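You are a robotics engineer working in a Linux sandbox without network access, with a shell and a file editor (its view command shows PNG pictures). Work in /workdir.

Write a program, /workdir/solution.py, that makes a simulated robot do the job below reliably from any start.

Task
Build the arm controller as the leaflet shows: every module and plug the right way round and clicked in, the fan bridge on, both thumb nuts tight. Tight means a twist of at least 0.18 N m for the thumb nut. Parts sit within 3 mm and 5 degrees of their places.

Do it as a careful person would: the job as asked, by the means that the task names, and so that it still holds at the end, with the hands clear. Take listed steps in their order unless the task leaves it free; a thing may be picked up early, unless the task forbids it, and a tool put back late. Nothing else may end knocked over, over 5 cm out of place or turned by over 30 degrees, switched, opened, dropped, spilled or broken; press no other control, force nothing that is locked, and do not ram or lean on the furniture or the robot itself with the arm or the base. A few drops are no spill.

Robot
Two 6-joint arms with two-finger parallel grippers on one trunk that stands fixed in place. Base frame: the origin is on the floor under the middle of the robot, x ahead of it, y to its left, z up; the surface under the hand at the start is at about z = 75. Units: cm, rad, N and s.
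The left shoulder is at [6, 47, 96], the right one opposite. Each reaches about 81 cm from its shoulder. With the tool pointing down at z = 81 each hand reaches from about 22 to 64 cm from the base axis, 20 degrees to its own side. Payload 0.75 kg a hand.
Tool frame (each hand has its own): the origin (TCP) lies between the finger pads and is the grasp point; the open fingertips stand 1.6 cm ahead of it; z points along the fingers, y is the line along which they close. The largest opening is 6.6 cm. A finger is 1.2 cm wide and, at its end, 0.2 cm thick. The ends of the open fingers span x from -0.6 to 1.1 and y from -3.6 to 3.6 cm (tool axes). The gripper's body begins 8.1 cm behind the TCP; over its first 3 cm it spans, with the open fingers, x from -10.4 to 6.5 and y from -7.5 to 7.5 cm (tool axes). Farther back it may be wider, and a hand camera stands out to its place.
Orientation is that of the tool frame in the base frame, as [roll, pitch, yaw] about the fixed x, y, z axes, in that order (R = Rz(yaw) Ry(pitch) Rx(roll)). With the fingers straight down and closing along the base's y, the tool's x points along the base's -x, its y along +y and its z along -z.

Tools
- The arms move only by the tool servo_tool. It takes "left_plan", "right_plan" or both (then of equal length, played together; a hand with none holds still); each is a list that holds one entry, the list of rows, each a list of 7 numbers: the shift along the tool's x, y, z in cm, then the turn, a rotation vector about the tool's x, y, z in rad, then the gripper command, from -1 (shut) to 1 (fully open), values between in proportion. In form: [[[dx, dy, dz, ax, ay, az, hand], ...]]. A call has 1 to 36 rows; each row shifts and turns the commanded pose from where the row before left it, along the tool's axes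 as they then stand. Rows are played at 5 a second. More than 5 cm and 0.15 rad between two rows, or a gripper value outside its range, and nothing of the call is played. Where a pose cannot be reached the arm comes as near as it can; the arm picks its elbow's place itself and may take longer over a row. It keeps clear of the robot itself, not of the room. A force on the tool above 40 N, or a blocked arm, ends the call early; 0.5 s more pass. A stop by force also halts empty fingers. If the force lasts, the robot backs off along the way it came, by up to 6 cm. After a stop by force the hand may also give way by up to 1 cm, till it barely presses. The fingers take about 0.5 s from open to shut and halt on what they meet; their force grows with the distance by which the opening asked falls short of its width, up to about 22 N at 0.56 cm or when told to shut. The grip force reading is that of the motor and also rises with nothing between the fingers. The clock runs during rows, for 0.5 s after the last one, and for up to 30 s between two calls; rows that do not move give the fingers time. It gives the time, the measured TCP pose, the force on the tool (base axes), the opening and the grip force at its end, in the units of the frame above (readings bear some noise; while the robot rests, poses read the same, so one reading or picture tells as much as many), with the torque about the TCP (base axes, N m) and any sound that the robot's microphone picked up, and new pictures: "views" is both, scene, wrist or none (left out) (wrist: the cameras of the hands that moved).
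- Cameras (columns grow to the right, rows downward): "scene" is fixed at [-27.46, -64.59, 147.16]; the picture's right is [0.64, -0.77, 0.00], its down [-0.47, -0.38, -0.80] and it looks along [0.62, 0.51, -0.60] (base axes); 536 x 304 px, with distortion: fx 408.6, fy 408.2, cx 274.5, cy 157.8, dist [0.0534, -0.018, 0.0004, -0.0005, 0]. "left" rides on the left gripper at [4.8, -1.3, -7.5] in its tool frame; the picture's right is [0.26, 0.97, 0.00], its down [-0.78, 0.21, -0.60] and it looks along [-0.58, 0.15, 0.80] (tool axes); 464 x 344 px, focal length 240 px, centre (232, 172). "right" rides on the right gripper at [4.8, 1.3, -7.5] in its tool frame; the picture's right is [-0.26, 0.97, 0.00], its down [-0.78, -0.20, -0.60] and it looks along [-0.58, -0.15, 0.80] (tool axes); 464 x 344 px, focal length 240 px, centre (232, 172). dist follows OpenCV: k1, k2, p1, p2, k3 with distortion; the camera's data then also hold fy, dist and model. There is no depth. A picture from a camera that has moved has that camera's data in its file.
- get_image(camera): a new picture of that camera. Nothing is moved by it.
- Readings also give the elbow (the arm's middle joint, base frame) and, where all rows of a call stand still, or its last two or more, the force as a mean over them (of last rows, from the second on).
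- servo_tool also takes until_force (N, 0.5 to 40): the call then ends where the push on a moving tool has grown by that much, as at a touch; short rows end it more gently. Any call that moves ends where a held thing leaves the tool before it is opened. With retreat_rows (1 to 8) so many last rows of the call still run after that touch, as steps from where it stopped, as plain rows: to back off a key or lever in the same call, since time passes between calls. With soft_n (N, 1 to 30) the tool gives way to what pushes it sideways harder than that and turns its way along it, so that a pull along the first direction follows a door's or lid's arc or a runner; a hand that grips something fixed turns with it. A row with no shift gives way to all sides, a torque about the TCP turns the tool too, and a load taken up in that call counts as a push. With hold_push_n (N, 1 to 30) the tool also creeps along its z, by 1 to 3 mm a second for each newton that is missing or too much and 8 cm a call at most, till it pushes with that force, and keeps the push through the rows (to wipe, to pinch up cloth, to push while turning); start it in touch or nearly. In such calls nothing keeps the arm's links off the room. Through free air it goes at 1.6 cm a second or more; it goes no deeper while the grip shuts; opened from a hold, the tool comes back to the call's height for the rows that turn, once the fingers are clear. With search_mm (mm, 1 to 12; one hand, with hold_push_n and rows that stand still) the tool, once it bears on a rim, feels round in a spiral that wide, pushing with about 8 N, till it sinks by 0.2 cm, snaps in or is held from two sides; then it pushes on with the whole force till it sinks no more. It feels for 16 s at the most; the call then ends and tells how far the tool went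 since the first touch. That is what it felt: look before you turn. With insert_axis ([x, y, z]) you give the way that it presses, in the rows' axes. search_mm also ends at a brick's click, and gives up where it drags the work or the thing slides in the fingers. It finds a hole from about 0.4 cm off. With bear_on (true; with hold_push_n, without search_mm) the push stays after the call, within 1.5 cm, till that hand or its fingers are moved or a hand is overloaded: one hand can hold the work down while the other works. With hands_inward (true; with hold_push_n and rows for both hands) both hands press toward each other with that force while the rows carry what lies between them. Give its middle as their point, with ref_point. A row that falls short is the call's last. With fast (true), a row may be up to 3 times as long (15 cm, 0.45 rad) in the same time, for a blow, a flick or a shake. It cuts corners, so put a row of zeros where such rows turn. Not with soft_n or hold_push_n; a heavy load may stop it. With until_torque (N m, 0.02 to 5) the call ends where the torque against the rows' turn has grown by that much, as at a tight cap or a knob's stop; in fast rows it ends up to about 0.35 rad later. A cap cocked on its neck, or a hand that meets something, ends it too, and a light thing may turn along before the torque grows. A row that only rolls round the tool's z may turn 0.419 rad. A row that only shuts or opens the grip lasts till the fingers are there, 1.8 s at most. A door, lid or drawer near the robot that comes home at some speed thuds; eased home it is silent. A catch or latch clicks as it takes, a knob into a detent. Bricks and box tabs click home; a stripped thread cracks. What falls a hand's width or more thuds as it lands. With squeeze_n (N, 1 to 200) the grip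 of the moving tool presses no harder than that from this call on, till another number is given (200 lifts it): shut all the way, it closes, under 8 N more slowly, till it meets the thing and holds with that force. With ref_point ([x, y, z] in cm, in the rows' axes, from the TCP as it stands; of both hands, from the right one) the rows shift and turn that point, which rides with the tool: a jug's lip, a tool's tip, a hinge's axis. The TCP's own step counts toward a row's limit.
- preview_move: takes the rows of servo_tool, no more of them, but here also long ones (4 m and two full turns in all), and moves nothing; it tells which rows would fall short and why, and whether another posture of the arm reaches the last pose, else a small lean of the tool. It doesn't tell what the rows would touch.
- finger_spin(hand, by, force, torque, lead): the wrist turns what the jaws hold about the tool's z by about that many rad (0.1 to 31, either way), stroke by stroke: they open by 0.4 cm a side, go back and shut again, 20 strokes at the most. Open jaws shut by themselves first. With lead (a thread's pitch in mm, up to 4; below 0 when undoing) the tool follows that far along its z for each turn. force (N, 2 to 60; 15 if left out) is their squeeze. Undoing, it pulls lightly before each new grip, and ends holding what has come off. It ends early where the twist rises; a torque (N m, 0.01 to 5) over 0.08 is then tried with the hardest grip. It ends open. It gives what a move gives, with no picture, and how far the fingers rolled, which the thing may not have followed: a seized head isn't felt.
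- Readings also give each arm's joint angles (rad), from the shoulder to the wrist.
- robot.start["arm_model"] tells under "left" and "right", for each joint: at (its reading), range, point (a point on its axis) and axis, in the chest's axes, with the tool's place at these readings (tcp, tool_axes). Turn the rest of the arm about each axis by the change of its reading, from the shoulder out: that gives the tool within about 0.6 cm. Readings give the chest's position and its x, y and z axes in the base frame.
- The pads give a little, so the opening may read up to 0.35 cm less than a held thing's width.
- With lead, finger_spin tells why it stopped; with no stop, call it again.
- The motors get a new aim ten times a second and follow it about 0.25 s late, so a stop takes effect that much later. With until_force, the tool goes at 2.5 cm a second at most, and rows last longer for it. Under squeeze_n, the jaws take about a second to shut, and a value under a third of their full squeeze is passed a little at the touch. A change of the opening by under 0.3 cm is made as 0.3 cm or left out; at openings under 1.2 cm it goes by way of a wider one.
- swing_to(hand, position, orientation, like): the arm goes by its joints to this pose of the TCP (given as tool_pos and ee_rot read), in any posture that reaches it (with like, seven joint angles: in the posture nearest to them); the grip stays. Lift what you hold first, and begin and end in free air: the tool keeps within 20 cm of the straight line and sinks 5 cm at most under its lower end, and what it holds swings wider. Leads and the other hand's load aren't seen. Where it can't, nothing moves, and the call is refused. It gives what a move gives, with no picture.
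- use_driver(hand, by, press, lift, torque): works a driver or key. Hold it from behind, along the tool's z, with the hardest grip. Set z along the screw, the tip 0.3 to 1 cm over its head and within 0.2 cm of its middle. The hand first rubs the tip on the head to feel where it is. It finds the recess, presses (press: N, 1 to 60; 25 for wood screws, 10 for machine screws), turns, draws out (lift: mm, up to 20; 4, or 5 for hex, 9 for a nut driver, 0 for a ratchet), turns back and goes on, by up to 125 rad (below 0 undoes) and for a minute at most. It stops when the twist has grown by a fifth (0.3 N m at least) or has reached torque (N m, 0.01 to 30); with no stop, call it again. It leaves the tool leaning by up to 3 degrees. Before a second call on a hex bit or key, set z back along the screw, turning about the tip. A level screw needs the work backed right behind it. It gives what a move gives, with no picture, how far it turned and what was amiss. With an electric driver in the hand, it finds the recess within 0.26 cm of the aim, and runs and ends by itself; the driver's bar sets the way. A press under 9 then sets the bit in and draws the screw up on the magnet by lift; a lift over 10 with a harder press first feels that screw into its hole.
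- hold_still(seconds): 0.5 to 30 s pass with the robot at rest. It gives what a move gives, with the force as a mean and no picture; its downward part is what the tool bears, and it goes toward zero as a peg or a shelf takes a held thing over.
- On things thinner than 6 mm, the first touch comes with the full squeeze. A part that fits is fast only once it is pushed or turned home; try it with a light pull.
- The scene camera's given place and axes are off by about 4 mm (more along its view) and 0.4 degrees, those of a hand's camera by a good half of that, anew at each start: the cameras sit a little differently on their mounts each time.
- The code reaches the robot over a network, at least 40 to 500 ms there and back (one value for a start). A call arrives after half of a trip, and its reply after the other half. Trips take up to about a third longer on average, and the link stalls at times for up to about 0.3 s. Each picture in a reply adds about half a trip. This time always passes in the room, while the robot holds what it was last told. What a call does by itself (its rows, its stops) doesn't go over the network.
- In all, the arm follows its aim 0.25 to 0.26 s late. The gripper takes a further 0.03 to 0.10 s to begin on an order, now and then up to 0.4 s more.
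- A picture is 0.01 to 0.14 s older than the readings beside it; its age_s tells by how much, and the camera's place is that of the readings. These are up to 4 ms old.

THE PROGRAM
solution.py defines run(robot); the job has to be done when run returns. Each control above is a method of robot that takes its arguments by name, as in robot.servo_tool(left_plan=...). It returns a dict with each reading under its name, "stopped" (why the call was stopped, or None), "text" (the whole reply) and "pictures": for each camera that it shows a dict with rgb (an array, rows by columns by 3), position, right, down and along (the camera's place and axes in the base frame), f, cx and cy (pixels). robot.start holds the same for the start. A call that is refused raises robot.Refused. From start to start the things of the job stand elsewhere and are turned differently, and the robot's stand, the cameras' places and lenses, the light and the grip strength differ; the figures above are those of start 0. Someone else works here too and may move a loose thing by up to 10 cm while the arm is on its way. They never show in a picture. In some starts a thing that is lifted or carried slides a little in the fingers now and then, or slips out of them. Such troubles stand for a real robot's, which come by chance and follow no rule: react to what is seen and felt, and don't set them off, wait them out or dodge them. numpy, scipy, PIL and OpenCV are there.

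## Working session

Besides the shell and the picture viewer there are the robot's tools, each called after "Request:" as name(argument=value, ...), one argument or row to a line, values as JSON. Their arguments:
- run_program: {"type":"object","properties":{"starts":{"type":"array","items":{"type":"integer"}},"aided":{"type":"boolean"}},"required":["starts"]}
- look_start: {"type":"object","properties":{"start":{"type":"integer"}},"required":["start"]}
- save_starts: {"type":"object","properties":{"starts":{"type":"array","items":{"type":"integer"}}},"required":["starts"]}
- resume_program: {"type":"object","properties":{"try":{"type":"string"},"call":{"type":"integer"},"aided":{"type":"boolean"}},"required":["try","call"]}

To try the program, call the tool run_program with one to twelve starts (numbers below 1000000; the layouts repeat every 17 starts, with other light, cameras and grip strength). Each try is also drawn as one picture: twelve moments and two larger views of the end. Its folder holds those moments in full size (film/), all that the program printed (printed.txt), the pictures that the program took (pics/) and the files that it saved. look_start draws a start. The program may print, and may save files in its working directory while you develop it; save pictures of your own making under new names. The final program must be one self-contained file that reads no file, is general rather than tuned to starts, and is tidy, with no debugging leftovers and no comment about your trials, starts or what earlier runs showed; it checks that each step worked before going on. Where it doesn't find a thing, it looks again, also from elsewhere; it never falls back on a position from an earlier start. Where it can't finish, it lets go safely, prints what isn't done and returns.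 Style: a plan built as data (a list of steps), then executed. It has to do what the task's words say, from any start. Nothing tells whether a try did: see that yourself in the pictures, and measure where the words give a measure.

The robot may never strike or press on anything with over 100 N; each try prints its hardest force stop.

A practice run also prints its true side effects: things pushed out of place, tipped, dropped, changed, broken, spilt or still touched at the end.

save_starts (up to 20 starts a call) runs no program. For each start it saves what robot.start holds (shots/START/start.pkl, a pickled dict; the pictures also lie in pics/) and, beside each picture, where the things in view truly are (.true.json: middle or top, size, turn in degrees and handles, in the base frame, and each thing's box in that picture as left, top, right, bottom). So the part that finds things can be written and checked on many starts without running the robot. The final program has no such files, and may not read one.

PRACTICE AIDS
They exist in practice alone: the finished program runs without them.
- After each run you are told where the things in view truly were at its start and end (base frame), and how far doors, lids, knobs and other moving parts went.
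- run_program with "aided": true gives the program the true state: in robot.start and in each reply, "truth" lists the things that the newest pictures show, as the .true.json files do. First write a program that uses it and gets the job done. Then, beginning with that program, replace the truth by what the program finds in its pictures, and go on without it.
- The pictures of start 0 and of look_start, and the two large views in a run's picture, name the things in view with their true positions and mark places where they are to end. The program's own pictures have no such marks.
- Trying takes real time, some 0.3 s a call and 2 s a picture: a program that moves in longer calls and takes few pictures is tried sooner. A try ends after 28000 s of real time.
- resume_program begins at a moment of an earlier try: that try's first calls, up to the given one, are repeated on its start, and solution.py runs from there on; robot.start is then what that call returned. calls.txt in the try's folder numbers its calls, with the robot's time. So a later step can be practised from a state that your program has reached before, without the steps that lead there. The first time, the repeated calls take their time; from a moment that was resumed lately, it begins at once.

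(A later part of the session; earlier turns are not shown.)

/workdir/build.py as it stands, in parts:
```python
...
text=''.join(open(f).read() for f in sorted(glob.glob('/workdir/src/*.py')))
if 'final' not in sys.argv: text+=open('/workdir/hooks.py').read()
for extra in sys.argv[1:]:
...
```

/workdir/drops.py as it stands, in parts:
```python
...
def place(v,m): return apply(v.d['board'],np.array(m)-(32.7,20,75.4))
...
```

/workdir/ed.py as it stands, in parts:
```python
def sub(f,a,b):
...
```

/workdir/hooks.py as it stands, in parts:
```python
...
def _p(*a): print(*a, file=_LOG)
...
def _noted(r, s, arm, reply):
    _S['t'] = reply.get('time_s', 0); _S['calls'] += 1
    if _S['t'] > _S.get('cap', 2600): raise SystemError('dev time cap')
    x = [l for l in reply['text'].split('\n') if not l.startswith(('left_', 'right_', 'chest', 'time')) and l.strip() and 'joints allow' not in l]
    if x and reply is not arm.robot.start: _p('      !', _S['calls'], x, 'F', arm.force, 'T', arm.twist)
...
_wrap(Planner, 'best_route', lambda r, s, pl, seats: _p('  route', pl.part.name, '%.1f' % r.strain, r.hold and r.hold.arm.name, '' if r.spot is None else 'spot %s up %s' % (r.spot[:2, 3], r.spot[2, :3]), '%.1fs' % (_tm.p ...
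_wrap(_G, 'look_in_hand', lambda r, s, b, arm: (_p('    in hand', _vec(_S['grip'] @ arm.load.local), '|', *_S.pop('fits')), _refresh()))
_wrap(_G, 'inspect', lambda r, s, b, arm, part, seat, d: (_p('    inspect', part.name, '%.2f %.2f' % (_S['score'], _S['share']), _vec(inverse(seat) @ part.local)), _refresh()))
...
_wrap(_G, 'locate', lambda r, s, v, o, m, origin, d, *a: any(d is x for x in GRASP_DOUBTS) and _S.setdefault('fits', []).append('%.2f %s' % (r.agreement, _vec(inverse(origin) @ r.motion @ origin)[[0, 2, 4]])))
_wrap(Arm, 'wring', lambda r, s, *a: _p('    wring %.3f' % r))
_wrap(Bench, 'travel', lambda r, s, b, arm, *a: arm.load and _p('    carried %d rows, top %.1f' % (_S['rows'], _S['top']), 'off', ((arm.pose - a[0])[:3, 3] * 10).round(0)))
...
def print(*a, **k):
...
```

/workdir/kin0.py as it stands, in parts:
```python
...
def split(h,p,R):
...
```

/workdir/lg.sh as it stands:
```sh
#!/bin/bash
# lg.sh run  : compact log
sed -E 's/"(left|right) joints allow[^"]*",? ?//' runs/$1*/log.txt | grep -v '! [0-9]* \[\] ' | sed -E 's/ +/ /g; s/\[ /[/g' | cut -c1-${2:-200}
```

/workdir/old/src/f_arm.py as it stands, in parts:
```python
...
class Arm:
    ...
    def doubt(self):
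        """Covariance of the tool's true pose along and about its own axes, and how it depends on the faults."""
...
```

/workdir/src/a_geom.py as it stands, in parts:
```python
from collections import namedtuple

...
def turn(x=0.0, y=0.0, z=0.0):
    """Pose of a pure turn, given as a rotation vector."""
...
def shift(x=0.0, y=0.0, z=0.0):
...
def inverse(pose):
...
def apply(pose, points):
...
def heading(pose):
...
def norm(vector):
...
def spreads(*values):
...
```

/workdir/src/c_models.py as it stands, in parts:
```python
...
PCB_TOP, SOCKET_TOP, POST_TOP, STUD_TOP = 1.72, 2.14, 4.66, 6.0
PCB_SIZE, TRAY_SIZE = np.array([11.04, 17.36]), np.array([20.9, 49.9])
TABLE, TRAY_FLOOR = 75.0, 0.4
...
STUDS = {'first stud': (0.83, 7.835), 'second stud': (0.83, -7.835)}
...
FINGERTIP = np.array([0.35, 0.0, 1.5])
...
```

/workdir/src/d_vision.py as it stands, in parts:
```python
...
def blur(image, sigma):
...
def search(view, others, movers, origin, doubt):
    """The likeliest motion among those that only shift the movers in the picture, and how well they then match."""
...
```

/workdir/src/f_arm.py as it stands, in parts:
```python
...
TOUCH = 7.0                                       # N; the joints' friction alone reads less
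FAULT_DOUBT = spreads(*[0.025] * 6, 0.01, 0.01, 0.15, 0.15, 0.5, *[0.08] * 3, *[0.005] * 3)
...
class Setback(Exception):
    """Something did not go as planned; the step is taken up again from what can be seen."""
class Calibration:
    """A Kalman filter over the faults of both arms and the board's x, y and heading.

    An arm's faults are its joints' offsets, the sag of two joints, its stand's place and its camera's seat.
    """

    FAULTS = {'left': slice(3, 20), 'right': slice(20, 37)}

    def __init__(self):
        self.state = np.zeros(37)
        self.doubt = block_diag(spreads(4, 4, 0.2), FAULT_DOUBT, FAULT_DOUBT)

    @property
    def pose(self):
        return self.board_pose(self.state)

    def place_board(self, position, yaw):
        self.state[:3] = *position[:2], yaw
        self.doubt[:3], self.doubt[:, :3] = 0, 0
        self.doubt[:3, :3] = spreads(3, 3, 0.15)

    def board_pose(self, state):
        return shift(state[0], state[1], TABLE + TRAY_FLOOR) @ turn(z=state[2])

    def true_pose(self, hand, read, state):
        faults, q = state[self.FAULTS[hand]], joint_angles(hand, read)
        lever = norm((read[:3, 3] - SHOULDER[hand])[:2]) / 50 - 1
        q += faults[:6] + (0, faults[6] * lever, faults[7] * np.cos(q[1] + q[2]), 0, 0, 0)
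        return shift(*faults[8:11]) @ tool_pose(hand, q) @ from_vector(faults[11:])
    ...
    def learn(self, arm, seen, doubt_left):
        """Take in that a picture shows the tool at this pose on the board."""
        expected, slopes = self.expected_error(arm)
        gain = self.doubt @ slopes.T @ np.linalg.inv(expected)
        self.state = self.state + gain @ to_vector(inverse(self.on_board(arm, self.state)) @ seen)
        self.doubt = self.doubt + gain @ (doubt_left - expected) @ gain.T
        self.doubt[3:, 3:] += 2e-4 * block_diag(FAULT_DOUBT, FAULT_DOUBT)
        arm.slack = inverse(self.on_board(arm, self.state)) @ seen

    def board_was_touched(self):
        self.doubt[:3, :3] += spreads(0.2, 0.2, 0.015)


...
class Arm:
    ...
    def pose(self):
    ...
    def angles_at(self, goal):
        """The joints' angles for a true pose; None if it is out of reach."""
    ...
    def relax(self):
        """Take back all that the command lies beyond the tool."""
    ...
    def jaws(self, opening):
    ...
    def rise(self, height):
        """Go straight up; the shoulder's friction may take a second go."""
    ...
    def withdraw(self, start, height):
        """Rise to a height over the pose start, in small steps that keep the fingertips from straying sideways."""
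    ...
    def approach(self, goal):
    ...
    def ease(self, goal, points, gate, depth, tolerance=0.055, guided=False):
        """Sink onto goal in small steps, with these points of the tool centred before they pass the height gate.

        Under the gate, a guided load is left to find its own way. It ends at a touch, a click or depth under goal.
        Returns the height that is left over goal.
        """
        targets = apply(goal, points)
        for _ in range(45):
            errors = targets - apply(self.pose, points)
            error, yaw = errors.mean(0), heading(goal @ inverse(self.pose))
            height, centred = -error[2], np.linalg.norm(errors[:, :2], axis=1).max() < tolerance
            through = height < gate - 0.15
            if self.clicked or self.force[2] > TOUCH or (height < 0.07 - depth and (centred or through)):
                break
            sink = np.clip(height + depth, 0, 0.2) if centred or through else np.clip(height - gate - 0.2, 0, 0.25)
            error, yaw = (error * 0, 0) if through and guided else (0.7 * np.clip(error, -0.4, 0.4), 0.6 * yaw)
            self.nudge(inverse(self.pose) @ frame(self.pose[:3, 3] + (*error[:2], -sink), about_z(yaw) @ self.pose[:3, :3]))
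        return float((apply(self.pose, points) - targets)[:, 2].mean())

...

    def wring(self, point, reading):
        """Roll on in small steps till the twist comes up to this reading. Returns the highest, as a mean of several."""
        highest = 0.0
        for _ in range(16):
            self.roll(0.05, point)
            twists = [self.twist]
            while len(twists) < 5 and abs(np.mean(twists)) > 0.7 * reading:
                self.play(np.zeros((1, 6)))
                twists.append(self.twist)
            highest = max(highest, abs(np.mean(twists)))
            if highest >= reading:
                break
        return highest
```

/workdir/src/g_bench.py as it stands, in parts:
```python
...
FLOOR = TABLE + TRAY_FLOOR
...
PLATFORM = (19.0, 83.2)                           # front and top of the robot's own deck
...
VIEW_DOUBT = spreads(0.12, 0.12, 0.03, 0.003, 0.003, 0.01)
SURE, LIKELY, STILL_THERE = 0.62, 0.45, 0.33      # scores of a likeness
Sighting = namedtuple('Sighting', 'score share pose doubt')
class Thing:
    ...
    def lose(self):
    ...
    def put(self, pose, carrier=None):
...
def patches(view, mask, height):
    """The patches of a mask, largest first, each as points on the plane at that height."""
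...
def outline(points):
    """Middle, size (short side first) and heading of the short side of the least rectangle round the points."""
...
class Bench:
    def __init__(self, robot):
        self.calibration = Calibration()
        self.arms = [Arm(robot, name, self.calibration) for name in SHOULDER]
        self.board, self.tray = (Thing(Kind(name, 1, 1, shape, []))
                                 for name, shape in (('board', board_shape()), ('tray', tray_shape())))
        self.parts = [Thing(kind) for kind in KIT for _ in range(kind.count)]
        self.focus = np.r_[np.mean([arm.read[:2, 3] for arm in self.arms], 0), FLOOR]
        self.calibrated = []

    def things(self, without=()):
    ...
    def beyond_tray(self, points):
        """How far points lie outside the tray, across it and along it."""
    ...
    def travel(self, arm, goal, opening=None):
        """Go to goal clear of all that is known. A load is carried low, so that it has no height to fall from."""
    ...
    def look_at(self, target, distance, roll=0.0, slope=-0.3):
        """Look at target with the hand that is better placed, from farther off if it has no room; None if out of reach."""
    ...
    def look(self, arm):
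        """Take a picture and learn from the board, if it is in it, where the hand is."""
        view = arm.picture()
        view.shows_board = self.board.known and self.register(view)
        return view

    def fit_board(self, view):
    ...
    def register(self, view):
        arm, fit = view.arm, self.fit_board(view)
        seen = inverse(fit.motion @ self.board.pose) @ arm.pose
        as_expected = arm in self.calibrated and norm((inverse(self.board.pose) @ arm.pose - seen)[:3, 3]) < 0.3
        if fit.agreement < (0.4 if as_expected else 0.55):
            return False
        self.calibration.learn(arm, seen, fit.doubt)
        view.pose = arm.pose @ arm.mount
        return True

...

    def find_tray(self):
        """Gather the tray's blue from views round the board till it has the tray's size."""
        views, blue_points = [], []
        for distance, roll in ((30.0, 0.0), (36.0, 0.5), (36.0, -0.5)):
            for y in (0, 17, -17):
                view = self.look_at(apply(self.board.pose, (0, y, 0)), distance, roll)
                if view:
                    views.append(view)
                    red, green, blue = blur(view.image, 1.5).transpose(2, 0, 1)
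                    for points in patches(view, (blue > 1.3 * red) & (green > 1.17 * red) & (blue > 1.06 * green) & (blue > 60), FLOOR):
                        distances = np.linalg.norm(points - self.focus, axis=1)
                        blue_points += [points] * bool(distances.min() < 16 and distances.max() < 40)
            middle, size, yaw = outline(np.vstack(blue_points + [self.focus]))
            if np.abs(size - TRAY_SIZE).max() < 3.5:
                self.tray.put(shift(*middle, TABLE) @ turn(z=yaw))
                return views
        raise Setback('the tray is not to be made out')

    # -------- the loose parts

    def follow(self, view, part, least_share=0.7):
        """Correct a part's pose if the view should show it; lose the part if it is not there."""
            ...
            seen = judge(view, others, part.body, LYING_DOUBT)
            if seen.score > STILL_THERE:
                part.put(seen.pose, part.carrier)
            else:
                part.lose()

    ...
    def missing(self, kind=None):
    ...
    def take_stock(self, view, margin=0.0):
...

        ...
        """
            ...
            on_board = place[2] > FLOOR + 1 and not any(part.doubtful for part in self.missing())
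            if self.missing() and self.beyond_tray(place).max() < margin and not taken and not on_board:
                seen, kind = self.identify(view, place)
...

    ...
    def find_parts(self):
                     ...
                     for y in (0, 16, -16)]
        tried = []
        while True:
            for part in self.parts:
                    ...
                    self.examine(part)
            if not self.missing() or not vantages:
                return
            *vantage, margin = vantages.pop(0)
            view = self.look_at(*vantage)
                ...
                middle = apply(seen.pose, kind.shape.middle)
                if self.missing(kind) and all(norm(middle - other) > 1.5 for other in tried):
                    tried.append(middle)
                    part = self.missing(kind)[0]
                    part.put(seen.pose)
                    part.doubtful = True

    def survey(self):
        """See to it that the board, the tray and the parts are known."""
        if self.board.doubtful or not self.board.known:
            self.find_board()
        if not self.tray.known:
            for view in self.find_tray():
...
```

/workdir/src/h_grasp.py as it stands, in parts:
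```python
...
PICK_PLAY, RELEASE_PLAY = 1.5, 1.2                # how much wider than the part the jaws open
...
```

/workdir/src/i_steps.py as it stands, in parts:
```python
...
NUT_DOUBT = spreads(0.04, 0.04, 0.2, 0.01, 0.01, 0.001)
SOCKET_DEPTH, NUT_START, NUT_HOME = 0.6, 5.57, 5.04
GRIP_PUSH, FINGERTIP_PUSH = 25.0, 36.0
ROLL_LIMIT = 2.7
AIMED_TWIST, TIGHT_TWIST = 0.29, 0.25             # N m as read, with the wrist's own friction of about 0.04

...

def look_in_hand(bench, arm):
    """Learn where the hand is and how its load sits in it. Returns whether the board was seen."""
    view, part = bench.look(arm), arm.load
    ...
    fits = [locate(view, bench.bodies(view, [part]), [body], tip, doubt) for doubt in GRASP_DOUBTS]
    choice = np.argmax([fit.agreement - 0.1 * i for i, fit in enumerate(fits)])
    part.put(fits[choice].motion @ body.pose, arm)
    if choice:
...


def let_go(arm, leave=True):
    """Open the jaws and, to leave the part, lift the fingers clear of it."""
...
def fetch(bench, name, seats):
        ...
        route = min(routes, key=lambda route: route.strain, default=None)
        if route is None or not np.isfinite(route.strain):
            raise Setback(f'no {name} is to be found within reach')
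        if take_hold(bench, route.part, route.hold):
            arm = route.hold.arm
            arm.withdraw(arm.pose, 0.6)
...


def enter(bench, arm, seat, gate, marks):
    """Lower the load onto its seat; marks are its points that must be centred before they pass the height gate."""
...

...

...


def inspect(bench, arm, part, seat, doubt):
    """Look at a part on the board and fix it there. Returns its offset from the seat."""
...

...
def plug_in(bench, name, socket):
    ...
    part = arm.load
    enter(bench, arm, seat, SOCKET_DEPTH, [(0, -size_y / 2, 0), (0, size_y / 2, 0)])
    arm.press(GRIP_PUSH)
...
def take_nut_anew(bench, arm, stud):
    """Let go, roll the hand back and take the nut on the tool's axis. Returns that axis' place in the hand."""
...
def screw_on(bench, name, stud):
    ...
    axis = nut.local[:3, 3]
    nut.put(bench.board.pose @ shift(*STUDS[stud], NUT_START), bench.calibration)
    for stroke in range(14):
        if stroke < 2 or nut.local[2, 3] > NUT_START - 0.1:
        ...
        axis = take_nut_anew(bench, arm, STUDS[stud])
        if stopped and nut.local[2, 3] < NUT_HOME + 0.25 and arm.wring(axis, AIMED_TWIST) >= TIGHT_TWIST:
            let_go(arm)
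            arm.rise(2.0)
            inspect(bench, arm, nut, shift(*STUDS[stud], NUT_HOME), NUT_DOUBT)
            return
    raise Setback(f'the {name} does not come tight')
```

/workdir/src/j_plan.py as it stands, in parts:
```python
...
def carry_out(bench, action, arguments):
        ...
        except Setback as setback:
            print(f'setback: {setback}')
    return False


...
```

```bash
cd /workdir && python3 - <<'E'
import glob,re,collections
R=collections.defaultdict(list)
for f in sorted(glob.glob('runs/02[5-9]*/log.txt')):
    L=[x for x in open(f).read().split('\n') if '  ! ' not in x]+['']*3; step=''; inhand=0
    for i,l in enumerate(L):
        if l.startswith('=='): step=l.split("'")[1] if "'" in l else ''
        if 'in hand' in l: inhand+=1
        if l.startswith('pick') or 'carried' in l: inhand=0
        m=re.search(r'ease (\d+) steps, left (\S+)',l)
        if m and inhand>=2:
            nxt=L[i+1]
            R[step].append((float(m[2]),'' if ('press' in nxt or step=='fan bridge') else '*'+f[5:8]+'/'+f.split('start')[1][:-8])); inhand=0
for k,v in R.items(): print(k,' '.join('%.2f%s'%x for x in sorted(v)))
E
./lg.sh 029_start13 170 | grep -A75 "first stud" | cut -c1-150 | head -80
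```

```text
processor 0.03 0.05 0.06 0.06 0.07 0.08 0.09 0.10 0.11 0.11 0.11 0.12 0.12 0.13 0.13 0.14 0.14 0.15 0.16 0.42*029/1 0.49*029/13
regulator 0.03 0.04 0.04 0.05 0.06 0.07 0.09 0.10 0.10 0.11 0.12 0.12 0.13 0.13 0.16 0.16 0.17 0.20 0.27 0.45*028/3 0.49*029/12 0.68*029/6 0.71*029/6
relay -0.03 0.02 0.05 0.06 0.08 0.08 0.08 0.09 0.09 0.10 0.10 0.11 0.14 0.15 0.16 0.17 0.21 0.21 0.22 0.71*028/5 0.73*028/5 0.79*028/5 0.84*028/5 0.88*028/5 0.91*028/5
red driver -0.16 -0.16 -0.13 -0.12 -0.10 -0.07 -0.06 -0.06 -0.05 -0.03 -0.03 -0.02 -0.01 0.04 0.05 0.07 0.15 0.27 0.37
yellow driver -0.05 0.00 -0.00 -0.00 0.01 0.02 0.03 0.04 0.04 0.04 0.05 0.05 0.05 0.08 0.11 0.13 0.14 0.31 0.40 0.41*028/5 0.46*028/0
white driver -0.12 -0.08 -0.05 -0.05 -0.04 -0.03 -0.02 -0.01 0.02 0.04 0.04 0.09 0.22 0.31 0.35 0.37 0.37 0.38 0.39 0.50*025/6 0.54*025/6 0.55*025/6 0.56*025/6 0.57*025/6 0.58*025/6
terminal plug 0.04 0.04 0.07 0.08 0.08 0.09 0.09 0.10 0.10 0.10 0.10 0.11 0.12 0.12 0.13 0.13 0.14 0.14 0.14 0.15 0.15 0.15 0.15 0.16 0.17 0.17 0.17 0.17 0.18 0.18 0.18 0.19 0.21 0.24 0.24 0.25 0.25 0.40 0.44*029/5 0.44*029/5 0.46*029/5 0.52*029/3 0.59*029/12 0.60*028/9 0.82*029/5
fan bridge -0.04 -0.03 -0.03 -0.02 -0.01 -0.00 0.00 0.02 0.04 0.04 0.06 0.06 0.08 0.10 0.12 0.12 0.21 0.23 1.07 1.34 1.39
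thumb nut -0.27 -0.09 -0.07 -0.06 -0.03 -0.02 0.00 0.02 0.02 0.04 0.05 0.05 0.05 0.06 0.07 0.08 0.08 0.09 0.09 0.10 0.10 0.10 0.11 0.11 0.12 0.12 0.13 0.14 0.14 0.15 0.15 0.16 0.19 0.19 0.21 0.24*029/13 0.24*029/13 0.25*029/13 0.25*029/3 0.30*029/3 0.37*029/3 0.54*025/6 0.55*025/6 0.56*025/6 0.58*025/6 0.58*025/6 0.58*025/6 0.61*025/6 0.62*025/6 0.62*025/6 0.62*028/10 0.65*025/6 0.66*025/6 0.67*029/13 0.69*025/6 1.31*028/10 1.33*028/10 1.35*028/10 1.35*028/10 1.35*028/10 1.35*028/10 1.35*028/10 1.36*028/10 1.37*028/10 1.38*028/10 1.38*028/10 1.40*028/10 1.42*028/10 1.53*028/10 1.63*028/10
 -0.08*027/105 -0.08*027/6 -0.07*027/6 -0.06*027/105 -0.06*027/105 -0.06*027/6 -0.05*027/105 -0.04*027/105 -0.04*027/6 -0.04*027/6 -0.04*027/6 -0.03*027/105 -0.03*027/105 -0.03*027/105 -0.03*027/6 -0.03*027/6 -0.02*027/105 -0.02*027/105 -0.02*027/6 -0.02*027/6 -0.02*027/6 -0.01*027/105 -0.01*027/105 -0.01*027/105 -0.01*027/6 -0.01*027/6 -0.00*027/105 -0.00*027/105 -0.00*027/105 0.01*027/6 0.02*027/105 0.03*027/105 0.04*027/6 0.07*027/6 0.10*027/105 0.16*027/6
== screw_on ('thumb nut', 'first stud') t 1107
 route thumb nut 9.6 right spot [29.16 -4.27] up [0. 0. 1.] 1.1s
 route thumb nut 1.3 left 0.2s
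pick thumb nut left across [1. -0. 0.] tilt 0.03 at [34.59 -3.66 75.44] call 575
 look 82 left board 0.53 [0.2 0.1 -0.4 -0.2 0.1 -0. ] sd [0.1 0.3 0.6]
 follow thumb nut 0.72 1.00 [-0.1 0.1 0.1 0. 0.1 2.9]
 look 83 left board 0.59 [0.7 -0.2 -1. -0.3 -0.1 -0.1] sd [0. 0.2 0.4]
 follow thumb nut 0.79 1.00 [0.1 0.9 -0.1 0. 0. 0.9]
 ease 8 steps, left -0.20 [0.2 1.1] F [-2.3 5.4 2.1]
 holds w 2.41 [-0. -1. 2. -0.4 0. -0. ]
 withdraw 5 steps worst 2.9
 carried 23 rows, top 9.2 off [-2. -2. 6.]
 look 84 left board 0.82 [-0. -0.5 -0.5 0. -0. -0.1] sd [0.2 0.1 0.2]
 in hand [0. -1. 1.9 -0.4 0. 0. ] | 0.79 [0. 0.1 -0. ] 0.79 [-0.3 0.6 -0.2] 0.80 [-0.6 1. -1.2]
 look 85 left board 0.80 [-0.1 -0. -0.5 -0. -0. -0.1] sd [0.2 0.1 0.1]
 in hand [0. -0.9 1.9 -0.4 0. -0. ] | 0.79 [0.1 0.1 -0. ] 0.79 [-0.1 0.4 -0.2] 0.80 [-0.4 0.7 -1. ]
 ease 5 steps, left 0.25 [0. -0.2] F [-0.4 0.5 10.4]
 withdraw 5 steps worst 4.3
 look 86 left board 0.81 [-0.8 1.5 -0.2 0. -0.1 -0.7] sd [0.2 0.1 0.2]
 in hand [0. -0.8 1.7 -0.2 0.2 -0. ] | 0.79 [0.2 0.3 0.2] 0.79 [-0.3 1. 0. ] 0.79 [-0.3 1. 0. ]
 look 87 left board 0.80 [-0. 0.1 -0.3 0.1 -0.1 -0.1] sd [0.2 0.1 0.2]
 in hand [0. -0.8 1.7 -0.2 0.1 0. ] | 0.79 [0.2 0.3 0.1] 0.80 [-0.2 0.9 0. ] 0.80 [-0.2 0.9 0. ]
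 ease 6 steps, left 0.24 [-0.2 -0.1] F [-6.7 5.9 12.1]
 withdraw 5 steps worst 4.3
 look 88 left board 0.81 [-0.1 0.7 -0.2 -0. -0.1 -0.1] sd [0.2 0.1 0.2]
 in hand [0. -0.6 1.6 -0.1 0.2 0. ] | 0.79 [0.3 0.4 0.2] 0.80 [-0.3 1.4 0.1] 0.80 [-0.3 1.4 0.2]
 look 89 left board 0.80 [-0.4 0. -0.2 0. -0.1 -0.1] sd [0.2 0.1 0.2]
 in hand [0. -0.6 1.6 -0.2 0.2 0.1] | 0.79 [0.4 0.4 0.2] 0.80 [-0.1 1.2 0.1] 0.80 [0. 1. 0.5]
 ease 10 steps, left 0.24 [0.1 0.7] F [-4.3 6.6 8.9]
 withdraw 5 steps worst 4.3
 look 90 left board 0.81 [-0.1 0. -0.1 0.1 -0.1 -0.1] sd [0.2 0.1 0.2]
 in hand [0. -0.6 1.6 -0.1 0.2 0.1] | 0.77 [0.3 0.4 0.3] 0.79 [-0.4 1.5 0.1] 0.79 [-0.3 1.5 0.3]
 look 91 left board 0.79 [-0. -0. 0. 0.1 -0.1 -0. ] sd [0.2 0.1 0.2]
 in hand [0. -0.6 1.6 -0.2 0.2 0.1] | 0.77 [0.4 0.4 0.2] 0.78 [-0.2 1.3 0.1] 0.78 [-0. 1.2 0.5]
 ease 6 steps, left 0.67 [0.9 -0.6] F [-1. -0.3 8. ]
 withdraw 3 steps worst 2.9
## setback: the thumb nut does not go in
 carried 8 rows, top 9.0 off [6. -7. 13.]
 look 92 left board 0.63 [-0.7 -0.9 -0.4 -0.3 0.1 -0. ] sd [0.1 0.3 0.5]
 in hand [0. -0.7 1.6 -0.1 0.2 0.1] | 0.80 [0.3 0.4 0.3] 0.80 [-0.4 1.6 0.1] 0.80 [-0.3 1.4 0.5]
 ease 12 steps, left 0.24 [-1. 1.1] F [-5.6 6.2 8.3]
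 withdraw 7 steps worst 4.8
 route thumb nut 9.6 right spot [32.19 -2.85] up [0. 0. 1.] 1.1s
 route thumb nut 0.5 left 0.2s
pick thumb nut left across [-0.7 0.7 0. ] tilt -0.00 at [31.31 24.29 75.4 ] call 687
 look 93 left board 0.81 [-0.4 0.2 -0.2 -0.1 0.1 -0.1] sd [0.2 0.2 0.3]
 follow thumb nut 0.62 1.00 [0.3 -0.1 0.2 0. -0. -3.9]
 look 94 left board 0.60 [0.5 0.3 -0.5 -0.1 0. 0.1] sd [0.2 0.2 0.3]
 follow thumb nut 0.65 1.00 [-0.2 -0.2 0.3 0. -0. -2.1]
 ease 9 steps, left 0.01 [0.6 -0.5] F [0.1 -0.2 1.7]
 holds w 2.43 [0.1 0.1 -0.1 0. -0. -0. ]
 withdraw 5 steps worst 5.0
 carried 32 rows, top 9.5 off [3. -1. 6.]
 look 95 left board 0.81 [0.5 1.1 0.2 -0. -0. 0.1] sd [0.2 0.1 0.2]
 in hand [0.3 0.5 0.3 0.3 -0.1 -0.2] | 0.78 [-0.3 -0.4 -0.2] 0.80 [0.2 -1.2 -0.1] 0.80 [0. -1.1 -0.6]
 look 96 left board 0.80 [0.3 0.5 0.3 -0. -0.1 -0. ] sd [0.2 0.1 0.2]
 in hand [0.3 0.5 0.4 0.3 -0.2 0. ] | 0.77 [-0.3 -0.4 -0.3] 0.80 [0.3 -1.4 -0.2] 0.80 [0.1 -1.2 -0.7]
 ease 8 steps, left 0.09 [-0. 0.8] F [-1.6 3.1 9.2]
 press 1 steps NO CLICK F [-1.41 1.1 13.81] moved [-0.1 0.1 -0.1]
 press 0 steps NO CLICK F [-1.41 1.1 13.81] moved [0. 0. 0.]
 roll -2.44 -> 2.69 T 0.050 F [-0.5 -1.4 8. ] w 2.41 moved [-0.5 0.1 -1.3]
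 look 97 left board 0.72 [-0.2 0.6 -0.1 -0.1 -0. -0. ] sd [0.1 0.1 0.1]
 inspect thumb nut 0.65 1.00 [-0. -0.2 0.6 0.1 0.1 0. ]
 press 3 steps NO CLICK F [1.45 -0.55 12.6 ] moved [-0.1 -0.1 -0.2]
 roll -2.68 -> 2.69 T 0.090 F [2.7 -3.8 6.9] w 2.41 moved [0.5 0.5 -2.3]
 look 98 left board 0.70 [0.2 0.1 0.3 0.1 -0.1 0.2] sd [0.1 0.1 0.1]
 inspect thumb nut 0.65 1.00 [-0.1 -0.1 0.3 0. 0. -0. ]
 press 3 steps NO CLICK F [1.03 -0.6 12.05] moved [0.2 -0.2 -0.2]
 roll -2.69 -> 2.69 T 0.010 F [4.6 -4. 3.6] w 2.41 moved [1.5 1. -2.9]
 look 99 left board 0.68 [-0.1 0. 0.1 -0. -0.1 0.1] sd [0.1 0.1 0.1]
 inspect thumb nut 0.61 1.00 [-0.1 -0.1 -0.2 0. 0.1 0. ]
 press 3 steps NO CLICK F [1.41 -1.97 11.12] moved [0. 0. -0.2]
 roll -2.70 -> 2.70 T 0.100 F [3.7 -3. 1.3] w 2.41 moved [2.2 1.5 -2.9]
 look 100 left board 0.68 [-0.2 -0.2 0.5 0. -0.1 0.2] sd [0.1 0.1 0.1]
 inspect thumb nut 0.64 1.00 [-0.1 -0.2 -0.6 0. 0. 0. ]
 press 4 steps NO CLICK F [1.49 -1.49 13.01] moved [0.1 0. -0.3]
```

```bash
cd /workdir && grep -l "left 1.07" runs/02[5-9]*/log.txt; f=$(grep -l "left 1.07" runs/02[5-9]*/log.txt | head -1); grep -v '  ! ' $f | grep -B12 -A22 "left 1.07" | sed -E 's/ +/ /g' | cut -c1-150
```

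```text
runs/029_start6/log.txt
 look 52 left board 0.35 [-0.1 0.7 -0.1 -0. -0. -0.1] sd [0.2 0.6 0.5]
 follow fan bridge 0.66 0.95 [-0.3 0.2 -0.1 0. 0. 0.2]
 look 53 left board 0.37 [-1.6 -0.3 -0. 0. -0. 0.3] sd [0.1 0.6 0.6]
 follow fan bridge 0.67 0.86 [-0.5 0.1 -0. 0.1 0. -0. ]
 ease 8 steps, left 0.03 [ 0.9 -0.6] F [-2. 2.4 1.2]
 holds w 3.89 [-0.8 0. -0.3 -0. -0.7 -0. ]
 withdraw 7 steps worst 2.7
 carried 10 rows, top 9.7 off [ 5. -1. 4.]
 look 54 left board 0.74 [-0.5 -0. -0.1 -0.3 0. -0. ] sd [0.2 0.1 0.2]
 in hand [-0.6 0.1 -6.4 0.1 -1. 0.2] | 0.46 [ 1.2 -0.1 -1.1] 0.72 [-0.1 6.1 -0.3] 0.53 [ 0.4 3.9 -1.5]
 look 55 left board 0.77 [ 0.1 -0.1 0. -0.1 0.2 0. ] sd [0.2 0.1 0.2]
 in hand [-0.7 0. -6.4 0.1 -1. 0.2] | 0.76 [ 0.1 0. -0. ] 0.76 [ 0.1 0. -0. ] 0.76 [ 0.1 0. -0. ]
 ease 45 steps, left 1.07 [ 0.8 -0.4] F [-0.5 0.6 2.3]
 withdraw 5 steps worst 1.4
 look 56 left board 0.71 [-0.3 -0.2 -0.1 -0.2 0. -0. ] sd [0.3 0.2 0.2]
 inspect fan bridge 0.75 0.97 [ 0.3 -0.3 -0.4 -0.1 0.2 0. ]
== screw_on ('thumb nut', 'first stud') t 788
 route thumb nut 3.9 left 0.2s
 route thumb nut 0.3 left 0.2s
pick thumb nut left across [ 1. -0. 0.] tilt 0.00 at [36.25 6.63 75.45] call 528
 look 57 left board 0.43 [ 0.5 -0.7 -0.1 -0. 0.1 -0.1] sd [0.1 0.3 0.6]
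 follow thumb nut 0.63 1.00 [-1.7 0.3 0.1 0. 0. 3.2]
 look 58 left board 0.49 [ 0.3 -0.5 -0.2 -0.2 0.2 -0.1] sd [0.1 0.3 0.6]
 follow thumb nut 0.68 1.00 [-0.3 0. -0. 0. 0. 1.7]
 ease 7 steps, left -0.01 [-0.6 1.3] F [-3.1 4.5 0.9]
 holds w 2.44 [ 0. -1.4 0.1 -0.6 0. -0. ]
 withdraw 7 steps worst 2.4
 carried 24 rows, top 9.4 off [ 4. -4. 5.]
 look 59 left board 0.78 [-0.2 -0.9 -0.6 -0.1 0. 0.2] sd [0.2 0.1 0.2]
 in hand [ 0.1 -1. -0. -0.6 0.1 0.1] | 0.80 [ 0.4 0.2 -0. ] 0.80 [ 0.3 0.4 -0. ] 0.80 [ 0.3 0.4 -0. ]
 look 60 left board 0.77 [-0.2 -0.3 -0.3 -0.1 0. 0.1] sd [0.2 0.1 0.2]
 in hand [ 0. -1. 0. -0.7 0. 0. ] | 0.79 [ 0.5 0.1 -0.1] 0.78 [ 0.5 0.2 -0. ] 0.78 [ 0.4 0.3 -0.2]
 ease 13 steps, left 0.11 [ 0.1 -0.1] F [-4.7 4.4 9.9]
 press 1 steps NO CLICK F [-4.34 1.01 14.55] moved [ 0.1 0.1 -0.2]
 press 0 steps NO CLICK F [-4.34 1.01 14.55] moved [0. 0. 0.]
```

```bash
cd /workdir && python3 - <<'E'
import glob,re
for f in sorted(glob.glob('runs/029*/log.txt')):
    print(f); cur=[]
    for l in open(f):
        m=re.search(r'roll (\S+) -> (\S+) T (\S+)',l)
        if m:
            if float(m[2])-float(m[1])<0.075 and float(m[1])<0: cur.append(m[3][:-1].replace('0.','.'))
            elif float(m[2])<2.5: cur.append('[%s..%s %s]'%(m[1],m[2],m[3]))
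        if 'wring' in l or 'setback' in l: print('   ',' '.join(cur),'|',l.strip()); cur=[]
E
grep -h -o "grasp_force[^,]*" runs/029_start*/calls.txt | head -3; head -3 runs/029_start0/calls.txt
```

```text
runs/029_start0/log.txt
    [-2.69..-1.89 -0.090] .11 .21 .20 .17 .12 .15 .13 .17 .20 .25 .30 .26 .34 .24 .28 .23 | wring 0.242
     | ## setback: the thumb nut slipped out of the fingers
    [-2.30..-2.06 -0.180] .14 .16 .23 .24 .34 .27 .26 .19 .09 .15 .16 .25 .28 .14 .02 -.01 | wring 0.226
     | ## setback: the thumb nut slipped out of the fingers
    [-2.24..-2.10 -0.030] .10 .06 .10 .21 .24 .32 .31 .33 .32 .27 .06 .14 .16 .16 .22 .25 | wring 0.266
     | ## setback: the thumb nut slipped out of the fingers
    [-2.70..-1.42 -0.160] .19 .13 .11 .18 .25 .27 .31 .29 .34 .25 .26 .27 .20 .20 .23 .12 | wring 0.230
    [-1.92..-1.65 -0.060] .28 .26 .21 .20 .20 .14 .08 .16 .13 .16 .26 .31 .33 .31 .25 .02 | wring 0.254
runs/029_start1/log.txt
    [-2.71..-1.58 -0.180] .23 .30 .26 .31 .36 .40 | wring 0.306
    [-2.70..0.90 -0.170] .24 .32 .35 .37 .37 .40 | wring 0.306
runs/029_start12/log.txt
    [-2.70..-2.10 -0.210] .14 .19 .24 .27 .32 .30 .42 .36 .41 | wring 0.302
    [-2.70..-1.85 -0.170] .21 .24 .31 .23 .30 .18 .22 .14 .14 .24 .26 .30 .37 .44 | wring 0.302
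runs/029_start13/log.txt
     | ## setback: the thumb nut does not go in
    [-2.70..-1.57 -0.170] .16 .18 .23 .30 .31 .30 .30 .31 .31 .01 .01 .16 .16 .23 .20 .20 | wring 0.242
     | ## setback: the thumb nut slipped out of the fingers
    -.05 .13 .11 .02 .12 .14 .25 .36 | wring 0.290
    [-2.70..-1.79 -0.140] .20 .25 .33 .33 .26 .24 .18 .17 -.05 .14 .21 .20 .27 .32 .38 | wring 0.304
runs/029_start3/log.txt
    [-2.70..-2.20 -0.200] .23 .23 .28 .38 .41 | wring 0.296
    [-2.70..-1.36 -0.170] [-2.70..-2.60 -0.220] [-2.70..-2.59 -0.240] [-2.70..-2.59 -0.180] [-2.70..-2.58 -0.250] .08 .13 .25 .29 .35 .37 .41 | wring 0.314
runs/029_start5/log.txt
     | ## setback: the terminal plug does not go in
    [-2.70..-2.05 -0.120] .11 .12 .18 .27 .29 .28 .25 .33 .35 .34 .27 .26 .26 .14 .10 .09 | wring 0.248
     | ## setback: the thumb nut slipped out of the fingers
    [-2.50..-2.24 -0.140] .32 .27 .30 .28 .30 .14 .15 .26 .22 .21 .31 .08 .02 .03 -.01 .19 | wring 0.262
    [-2.70..-1.98 -0.170] .16 .23 .24 .23 .20 .19 .09 .08 .07 .13 .15 .24 .30 .30 .31 .26 | wring 0.220
     | ## setback: the thumb nut slipped out of the fingers
    [-2.75..-2.62 -0.150] .15 .27 .34 .36 .36 | wring 0.290
runs/029_start6/log.txt
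    [-2.71..-1.60 -0.230] .15 .25 .27 .29 .29 .34 .33 .33 .29 .22 .06 .12 .20 .22 .34 -.04 | wring 0.266
    [-2.71..-0.63 -0.170] .20 .21 .20 .29 .34 .35 .39 | wring 0.302
runs/029_start7/log.txt
    [-2.71..-1.79 -0.170] .20 .24 .26 .37 .28 .34 .31 .36 | wring 0.298
    [-2.70..0.25 -0.160] -.13 .27 .31 .29 .28 .25 .18 .17 .09 .08 .22 .26 .34 .39 | wring 0.316
runs/029_start8/log.txt
    [-2.70..-1.61 -0.200] .17 .27 .22 .30 .27 .36 .33 .20 .25 .11 .08 .21 .24 .26 .07 .00 | wring 0.282
    [-2.70..-1.05 -0.130] .10 .07 .12 .11 .06 .11 .11 .16 .11 .08 .10 .14 .13 .13 .10 .13 | wring 0.160
    [-1.93..-0.59 -0.160] .32 | wring 0.298
runs/029_start9/log.txt
    [-2.70..-1.87 -0.200] .21 .17 .30 .21 .25 .15 .13 .15 .16 .30 .34 .26 .36 .38 | wring 0.302
    [-2.70..-2.46 -0.170] .22 .27 .30 .30 .35 .39 | wring 0.304
1 2.8 s servo_tool
2 5.7 s servo_tool
3 8.4 s servo_tool
```

```bash
cd /workdir && ./lg.sh 029_start3 150 | grep -A200 "second stud" | grep -E "roll|inspect|wring" | head -40; cat runs/029_start3/printed.txt | tail -5
```

```text
 roll -2.17 -> 2.69 T 0.030 F [-0.9 -2. 11.3] w 2.48 moved [0.8 -0.6 -1.9]
 inspect thumb nut 0.74 1.00 [0.1 0.2 1.9 -0.1 0.2 0. ]
 roll -2.70 -> 2.69 T 0.020 F [0.5 1.7 6.5] w 2.42 moved [-0.2 -0.3 -2.2]
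 inspect thumb nut 0.76 1.00 [0. 0.2 1.6 -0. 0.1 0. ]
 roll -2.71 -> 2.69 T 0.050 F [2.2 3.3 7.3] w 2.42 moved [-0.8 0.8 -2.9]
 inspect thumb nut 0.75 1.00 [0.1 0.2 1.2 -0.1 0.1 -0. ]
 roll -2.70 -> 2.69 T 0.030 F [2.5 5.1 4.9] w 2.42 moved [-0.8 0.7 -2.9]
 inspect thumb nut 0.75 1.00 [0. 0.2 0.5 -0.1 0.1 -0. ]
 roll -2.71 -> 2.69 T 0.030 F [2.5 2.9 8.9] w 2.42 moved [-1.9 1.8 -3.4]
 inspect thumb nut 0.76 1.00 [0.1 0.2 -0.3 -0.1 0.1 0. ]
 roll -2.71 -> 2.70 T 0.010 F [-2. -3.6 0.4] w 2.42 moved [-1.6 1.7 -2.4]
 inspect thumb nut 0.68 1.00 [0.1 0.2 -0.7 -0.1 0.1 0. ]
 roll -2.70 -> 2.69 T 0.040 F [-1.7 -1.2 -1.5] w 2.46 moved [-2.4 0.2 0.2]
 inspect thumb nut 0.65 1.00 [0.2 0.2 -0.8 -0.1 0.2 0. ]
 roll -2.70 -> -1.36 T -0.170 F [-0.9 -1.6 -0.5] w 2.5 moved [-0. -0.8 0.3]
 inspect thumb nut 0.65 1.00 [0.2 0.2 -0.5 -0.1 0.1 0. ]
 roll -2.70 -> -2.60 T -0.220 F [1.9 2.9 0.6] w 2.42 moved [0.2 0.1 -0. ]
 inspect thumb nut 0.66 1.00 [0.1 0.2 -0.3 -0.1 0.2 0. ]
 roll -2.70 -> -2.59 T -0.240 F [-0.8 -1.7 0.2] w 2.42 moved [-0.5 -0.3 -0.2]
 inspect thumb nut 0.65 1.00 [0.1 0.2 -0.1 -0.1 0.1 0. ]
 roll -2.70 -> -2.59 T -0.180 F [-0.4 -2. 0.5] w 2.42 moved [-0.3 -0.1 0. ]
 inspect thumb nut 0.64 1.00 [0.1 0.2 -0. -0.1 0.1 0. ]
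 roll -2.70 -> -2.58 T -0.250 F [-1. -0.8 -0.4] w 2.42 moved [-0.3 -0.1 0.1]
 inspect thumb nut 0.67 1.00 [0.1 0.2 -0.1 -0.1 0.1 0. ]
 roll -2.70 -> -2.67 T 0.080 F [0.6 1.8 -0.6] w 2.42 moved [-0. 0. -0.]
 roll -2.67 -> -2.63 T 0.130 F [0.2 2. -0.6] w 2.42 moved [-0.5 -0.2 0. ]
 roll -2.63 -> -2.59 T 0.250 F [0.7 0.6 1.2] w 2.41 moved [0. -0. -0.]
 roll -2.58 -> -2.55 T 0.290 F [1.2 1.7 0.4] w 2.42 moved [0. 0. -0.]
 roll -2.53 -> -2.51 T 0.350 F [-1.2 -1.4 -0.1] w 2.42 moved [0.1 -0. -0. ]
 roll -2.48 -> -2.45 T 0.370 F [1.9 1. 0.3] w 2.42 moved [0.2 0.2 -0. ]
 roll -2.43 -> -2.41 T 0.410 F [1.7 1.5 0.6] w 2.42 moved [0.1 -0. 0. ]
 wring 0.314
 inspect thumb nut 0.74 1.00 [-0.1 0.1 2. -0. 0. 0. ]
## the controller is built
the controller is built
cpu 88 looks 103
```

```bash
cd /workdir && python3 - <<'E'
from ed import sub
# --- wring
s=open('src/f_arm.py').read(); i=s.index('    def wring(')
s=s[:i]+'''    def wring(self, point, reading):
        """Roll on in growing steps. Returns whether the twist, as a mean over three of them, came up to this reading."""
        twists = [0.0, 0.0]
        for step in np.linspace(0.05, 0.12, 8):
            self.roll(step, point)
            twists.append(self.twist)
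            if np.mean(twists[-3:]) >= reading:
                return True
        return False
'''
open('src/f_arm.py','w').write(s)
sub('i_steps.py','AIMED_TWIST, TIGHT_TWIST = 0.29, 0.25             # N m as read',"TIGHT_TWIST = 0.25                                # N m as read")
sub('i_steps.py','''    nut.put(bench.board.pose @ shift(*STUDS[stud], NUT_START), bench.calibration)
''','''    height = np.clip((inverse(bench.board.pose) @ nut.pose)[2, 3], NUT_HOME, NUT_START)
    nut.put(bench.board.pose @ shift(*STUDS[stud], height), bench.calibration)
''')
sub('i_steps.py','''        if stopped and nut.local[2, 3] < NUT_HOME + 0.25 and arm.wring(axis, AIMED_TWIST) >= TIGHT_TWIST:
            let_go(arm)
            arm.rise(2.0)
            inspect(bench, arm, nut, shift(*STUDS[stud], NUT_HOME), NUT_DOUBT)
            return
''','''        if stopped and nut.local[2, 3] < NUT_HOME + 0.35:
            if arm.wring(axis, TIGHT_TWIST):
                let_go(arm)
                arm.rise(2.0)
                inspect(bench, arm, nut, shift(*STUDS[stud], NUT_HOME), NUT_DOUBT)
                return
            axis = take_nut_anew(bench, arm, STUDS[stud])
''')
# --- ease: the step limit is for the centring only
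sub('f_arm.py','        for _ in range(45):\n            errors = targets','        for step in range(60):\n            errors = targets')
sub('f_arm.py','''            if self.clicked or self.force[2] > TOUCH or (height < 0.07 - depth and (centred or through)):
                break
''','''            arrived = height < 0.07 - depth and (centred or through)
            if self.clicked or self.force[2] > TOUCH or arrived or (step > 45 and not through):
                break
''')
# --- enter
s=open('src/i_steps.py').read(); i=s.index('def enter('); j=s.index('def inspect(')
s=s[:i]+'''def enter(bench, arm, seat, rim, marks):
    """Lower the load onto its seat; marks are its points that must be centred before they pass the height rim.

    It is in when it comes to rest well under the rim: as the model has that, or as an earlier touch has felt it.
    """
    part, gate, touches = arm.load, rim + 0.18, []

    def goal(height=0.0):
        return shift(z=height) @ bench.board.pose @ seat @ inverse(part.local)

    bench.travel(arm, goal(gate + 1.5))
    for miss in (0, 0, 0.2, -0.2, 0):
        for height in (1.5, 0.6):
            arm.approach(goal(gate + height))
            if not look_in_hand(bench, arm, wary=bool(touches)):
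                bench.board.doubtful = True
                raise Setback('the board is not where it was')
            if arm.angles_at(goal()) is None:
                raise Setback(f'the {part.name} has shifted too far in the fingers')
        arm.clicked = False
        height = arm.ease(goal() @ shift(x=miss), apply(part.local, marks), gate, 0.3, guided=True)
        bench.calibration.board_was_touched()
        touches.append(apply(arm.pose, FINGERTIP)[2])
        if arm.clicked or height < 0.2 + rim / 2 or (height < rim + 0.3 and touches[-1] < max(touches) - 0.28):
            return
        arm.relax()
        arm.withdraw(arm.pose, 0.3)
    raise Setback(f'the {part.name} does not go in')


'''+s[j:]
open('src/i_steps.py','w').write(s)
sub('i_steps.py','SOCKET_DEPTH, NUT_START, NUT_HOME = 0.6, 5.57, 5.04','NUT_START, NUT_HOME = 5.57, 5.04                  # heights on the board: set on the thread, and screwed down')
sub('i_steps.py','enter(bench, arm, seat, SOCKET_DEPTH,','enter(bench, arm, seat, SOCKET_TOP - PCB_TOP,')
sub('i_steps.py','''def look_in_hand(bench, arm):
    """Learn where the hand is and how its load sits in it. Returns whether the board was seen."""''','''def look_in_hand(bench, arm, wary=False):
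    """Learn where the hand is and how its load sits in it, if wary with less trust in the grasp.

    Returns whether the board was seen.
    """''')
sub('i_steps.py','fit.agreement - 0.1 * i for','fit.agreement - (0.02 if wary else 0.1) * i for')
# --- ground
sub('f_arm.py','''    """A Kalman filter over the faults of both arms and the board's x, y and heading.

    An arm's faults are its joints' offsets, the sag of two joints, its stand's place and its camera's seat.
    """
''','''    """A Kalman filter over the board's x, y and heading, the faults of both arms, and the ground's x, y and heading.

    An arm's faults are its joints' offsets, the sag of two joints, its stand's place and its camera's seat.
    The ground is where the board first lay; what lies loose keeps its place on it while the estimates improve.
    """
''')
sub('f_arm.py','''        self.state = np.zeros(37)
        self.doubt = block_diag(spreads(4, 4, 0.2), FAULT_DOUBT, FAULT_DOUBT)
''','''        self.state = np.zeros(40)
        self.doubt = block_diag(spreads(4, 4, 0.2), FAULT_DOUBT, FAULT_DOUBT, spreads(0, 0, 0))
''')
sub('f_arm.py','''    def place_board(self''','''    @property
    def ground(self):
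        return self.board_pose(self.state[37:])

    def pin_ground(self):
        order = np.r_[0:37, 0:3]
        self.state, self.doubt = self.state[order], self.doubt[np.ix_(order, order)]

    def place_board(self''')
sub('f_arm.py','self.doubt[3:, 3:] += 2e-4','self.doubt[3:37, 3:37] += 2e-4')
sub('f_arm.py','''    def board_was_touched(self):
        self.doubt[:3, :3] += spreads(0.2, 0.2, 0.015)''','''    def board_was_touched(self, distance=0.2):
        self.doubt[:3, :3] += spreads(distance, distance, 0.075 * distance)''')
sub('a_geom.py','from collections import namedtuple','from collections import deque, namedtuple')
sub('g_bench.py','''        self.calibrated = []
''','''        self.calibrated, self.views = [], deque(maxlen=16)
        self.hunches_tried = []
''')
sub('g_bench.py','''        view.shows_board = self.board.known and self.register(view)
''','''        view.shows_board = self.board.known and self.register(view)
        self.views.append(view)
''')
sub('g_bench.py','''        self.calibration.learn(arm, seen, fit.doubt)
        view.pose''','''        ground = self.calibration.ground
        self.calibration.learn(arm, seen, fit.doubt)
        drift = self.calibration.ground @ inverse(ground)
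        for thing in self.things():
            thing.local = drift @ thing.local if thing.lying else thing.local
        for earlier in self.views:
            earlier.pose = drift @ earlier.pose
        view.pose''')
s=open('src/g_bench.py').read(); i=s.index('    def find_tray('); j=s.index('    # -------- the loose parts')
s=s[:i]+'''    def find_tray(self):
        """Gather the tray's blue from views round the board till it has the tray's size. Returns those views."""
        self.calibration.pin_ground()
        views = []
        for distance, roll in ((30.0, 0.0), (36.0, 0.5), (36.0, -0.5)):
            views += filter(None, [self.look_at(apply(self.board.pose, (0, y, 0)), distance, roll) for y in (0, 17, -17)])
            blue_points = [self.board.pose[:3, 3]]
            for view in views:
                red, green, blue = blur(view.image, 1.5).transpose(2, 0, 1)
                for points in patches(view, (blue > 1.3 * red) & (green > 1.17 * red) & (blue > 1.06 * green) & (blue > 60), FLOOR):
                    distances = np.linalg.norm(points - blue_points[0], axis=1)
                    blue_points += [points] * bool(distances.min() < 16 and distances.max() < 40)
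            middle, size, yaw = outline(np.vstack(blue_points))
            if np.abs(size - TRAY_SIZE).max() < 3.5:
                self.tray.put(shift(*middle, TABLE) @ turn(z=yaw))
                return views
        raise Setback('the tray is not to be made out')

'''+s[j:]
open('src/g_bench.py','w').write(s)
# --- hunches
sub('g_bench.py','''            if self.missing() and self.beyond_tray(place).max() < margin and not taken and not on_board:''',
'''            if self.missing() and self.beyond_tray(place).max() < margin and place[0] > PLATFORM[0] and not taken and not on_board:''')
sub('g_bench.py','''        tried = []
        while True:''','''        while True:''')
sub('g_bench.py','''            if not self.missing() or not vantages:
                return
''','''            if not self.missing():
                return
            if not vantages:
                self.hunches_tried.clear()
                return
''')
sub('g_bench.py','''for other in tried):
                    tried.append(middle)''','''for other in self.hunches_tried):
                    self.hunches_tried.append(middle)''')
sub('g_bench.py','''        if seen.score > STILL_THERE:
            part.put(seen.pose)
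            part.doubtful = False''','''        if seen.score > CONFIRMED:
            part.put(seen.pose)
            part.doubtful = False''')
sub('g_bench.py','SURE, LIKELY, STILL_THERE = 0.62, 0.45, 0.33      # scores of a likeness','SURE, LIKELY, CONFIRMED, STILL_THERE = 0.62, 0.45, 0.4, 0.33               # scores of a likeness')
sub('i_steps.py','''        part.doubtful = True
        arm.jaws(hold.width + PICK_PLAY)
        raise Setback(f'the fingers missed the {part.name}')
''','''        part.doubtful = True
        if arm.width < 0.4:
            part.lose()
        arm.jaws(hold.width + PICK_PLAY)
        raise Setback(f'the fingers missed the {part.name}')
    bench.hunches_tried.clear()
''')
sub('i_steps.py','''        if route is None or not np.isfinite(route.strain):
            raise''','''        if route is None or not np.isfinite(route.strain):
            for route in routes:
                route.part.lose()
            raise''')
sub('j_plan.py','''            print(f'setback: {setback}')
''','''            print(f'setback: {setback}')
            bench.calibration.board_was_touched(0.6)
''')
sub('/workdir/hooks.py',"lambda r, s, b, arm: (_p('    in hand'","lambda r, s, b, arm, **k: (_p('    in hand'")
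sub('/workdir/hooks.py',"_p('    wring %.3f' % r)","_p('    wring', r)")
sub('/workdir/hooks.py',"_S.get('cap', 2600)","_S.get('cap', 4500)")
E
python3 build.py && export OMP_NUM_THREADS=1 && (timeout 560 python3 fake.py 1 "(32.7,10)" "(2,)" 7 > /tmp/f1.out 2>&1 & timeout 560 python3 fake.py 2 "(42.7,5)" "(1,)" 9 > /tmp/f2.out 2>&1; wait; tail -5 /tmp/f1.out /tmp/f2.out)
```

```text
tail: option used in invalid context -- 5
```

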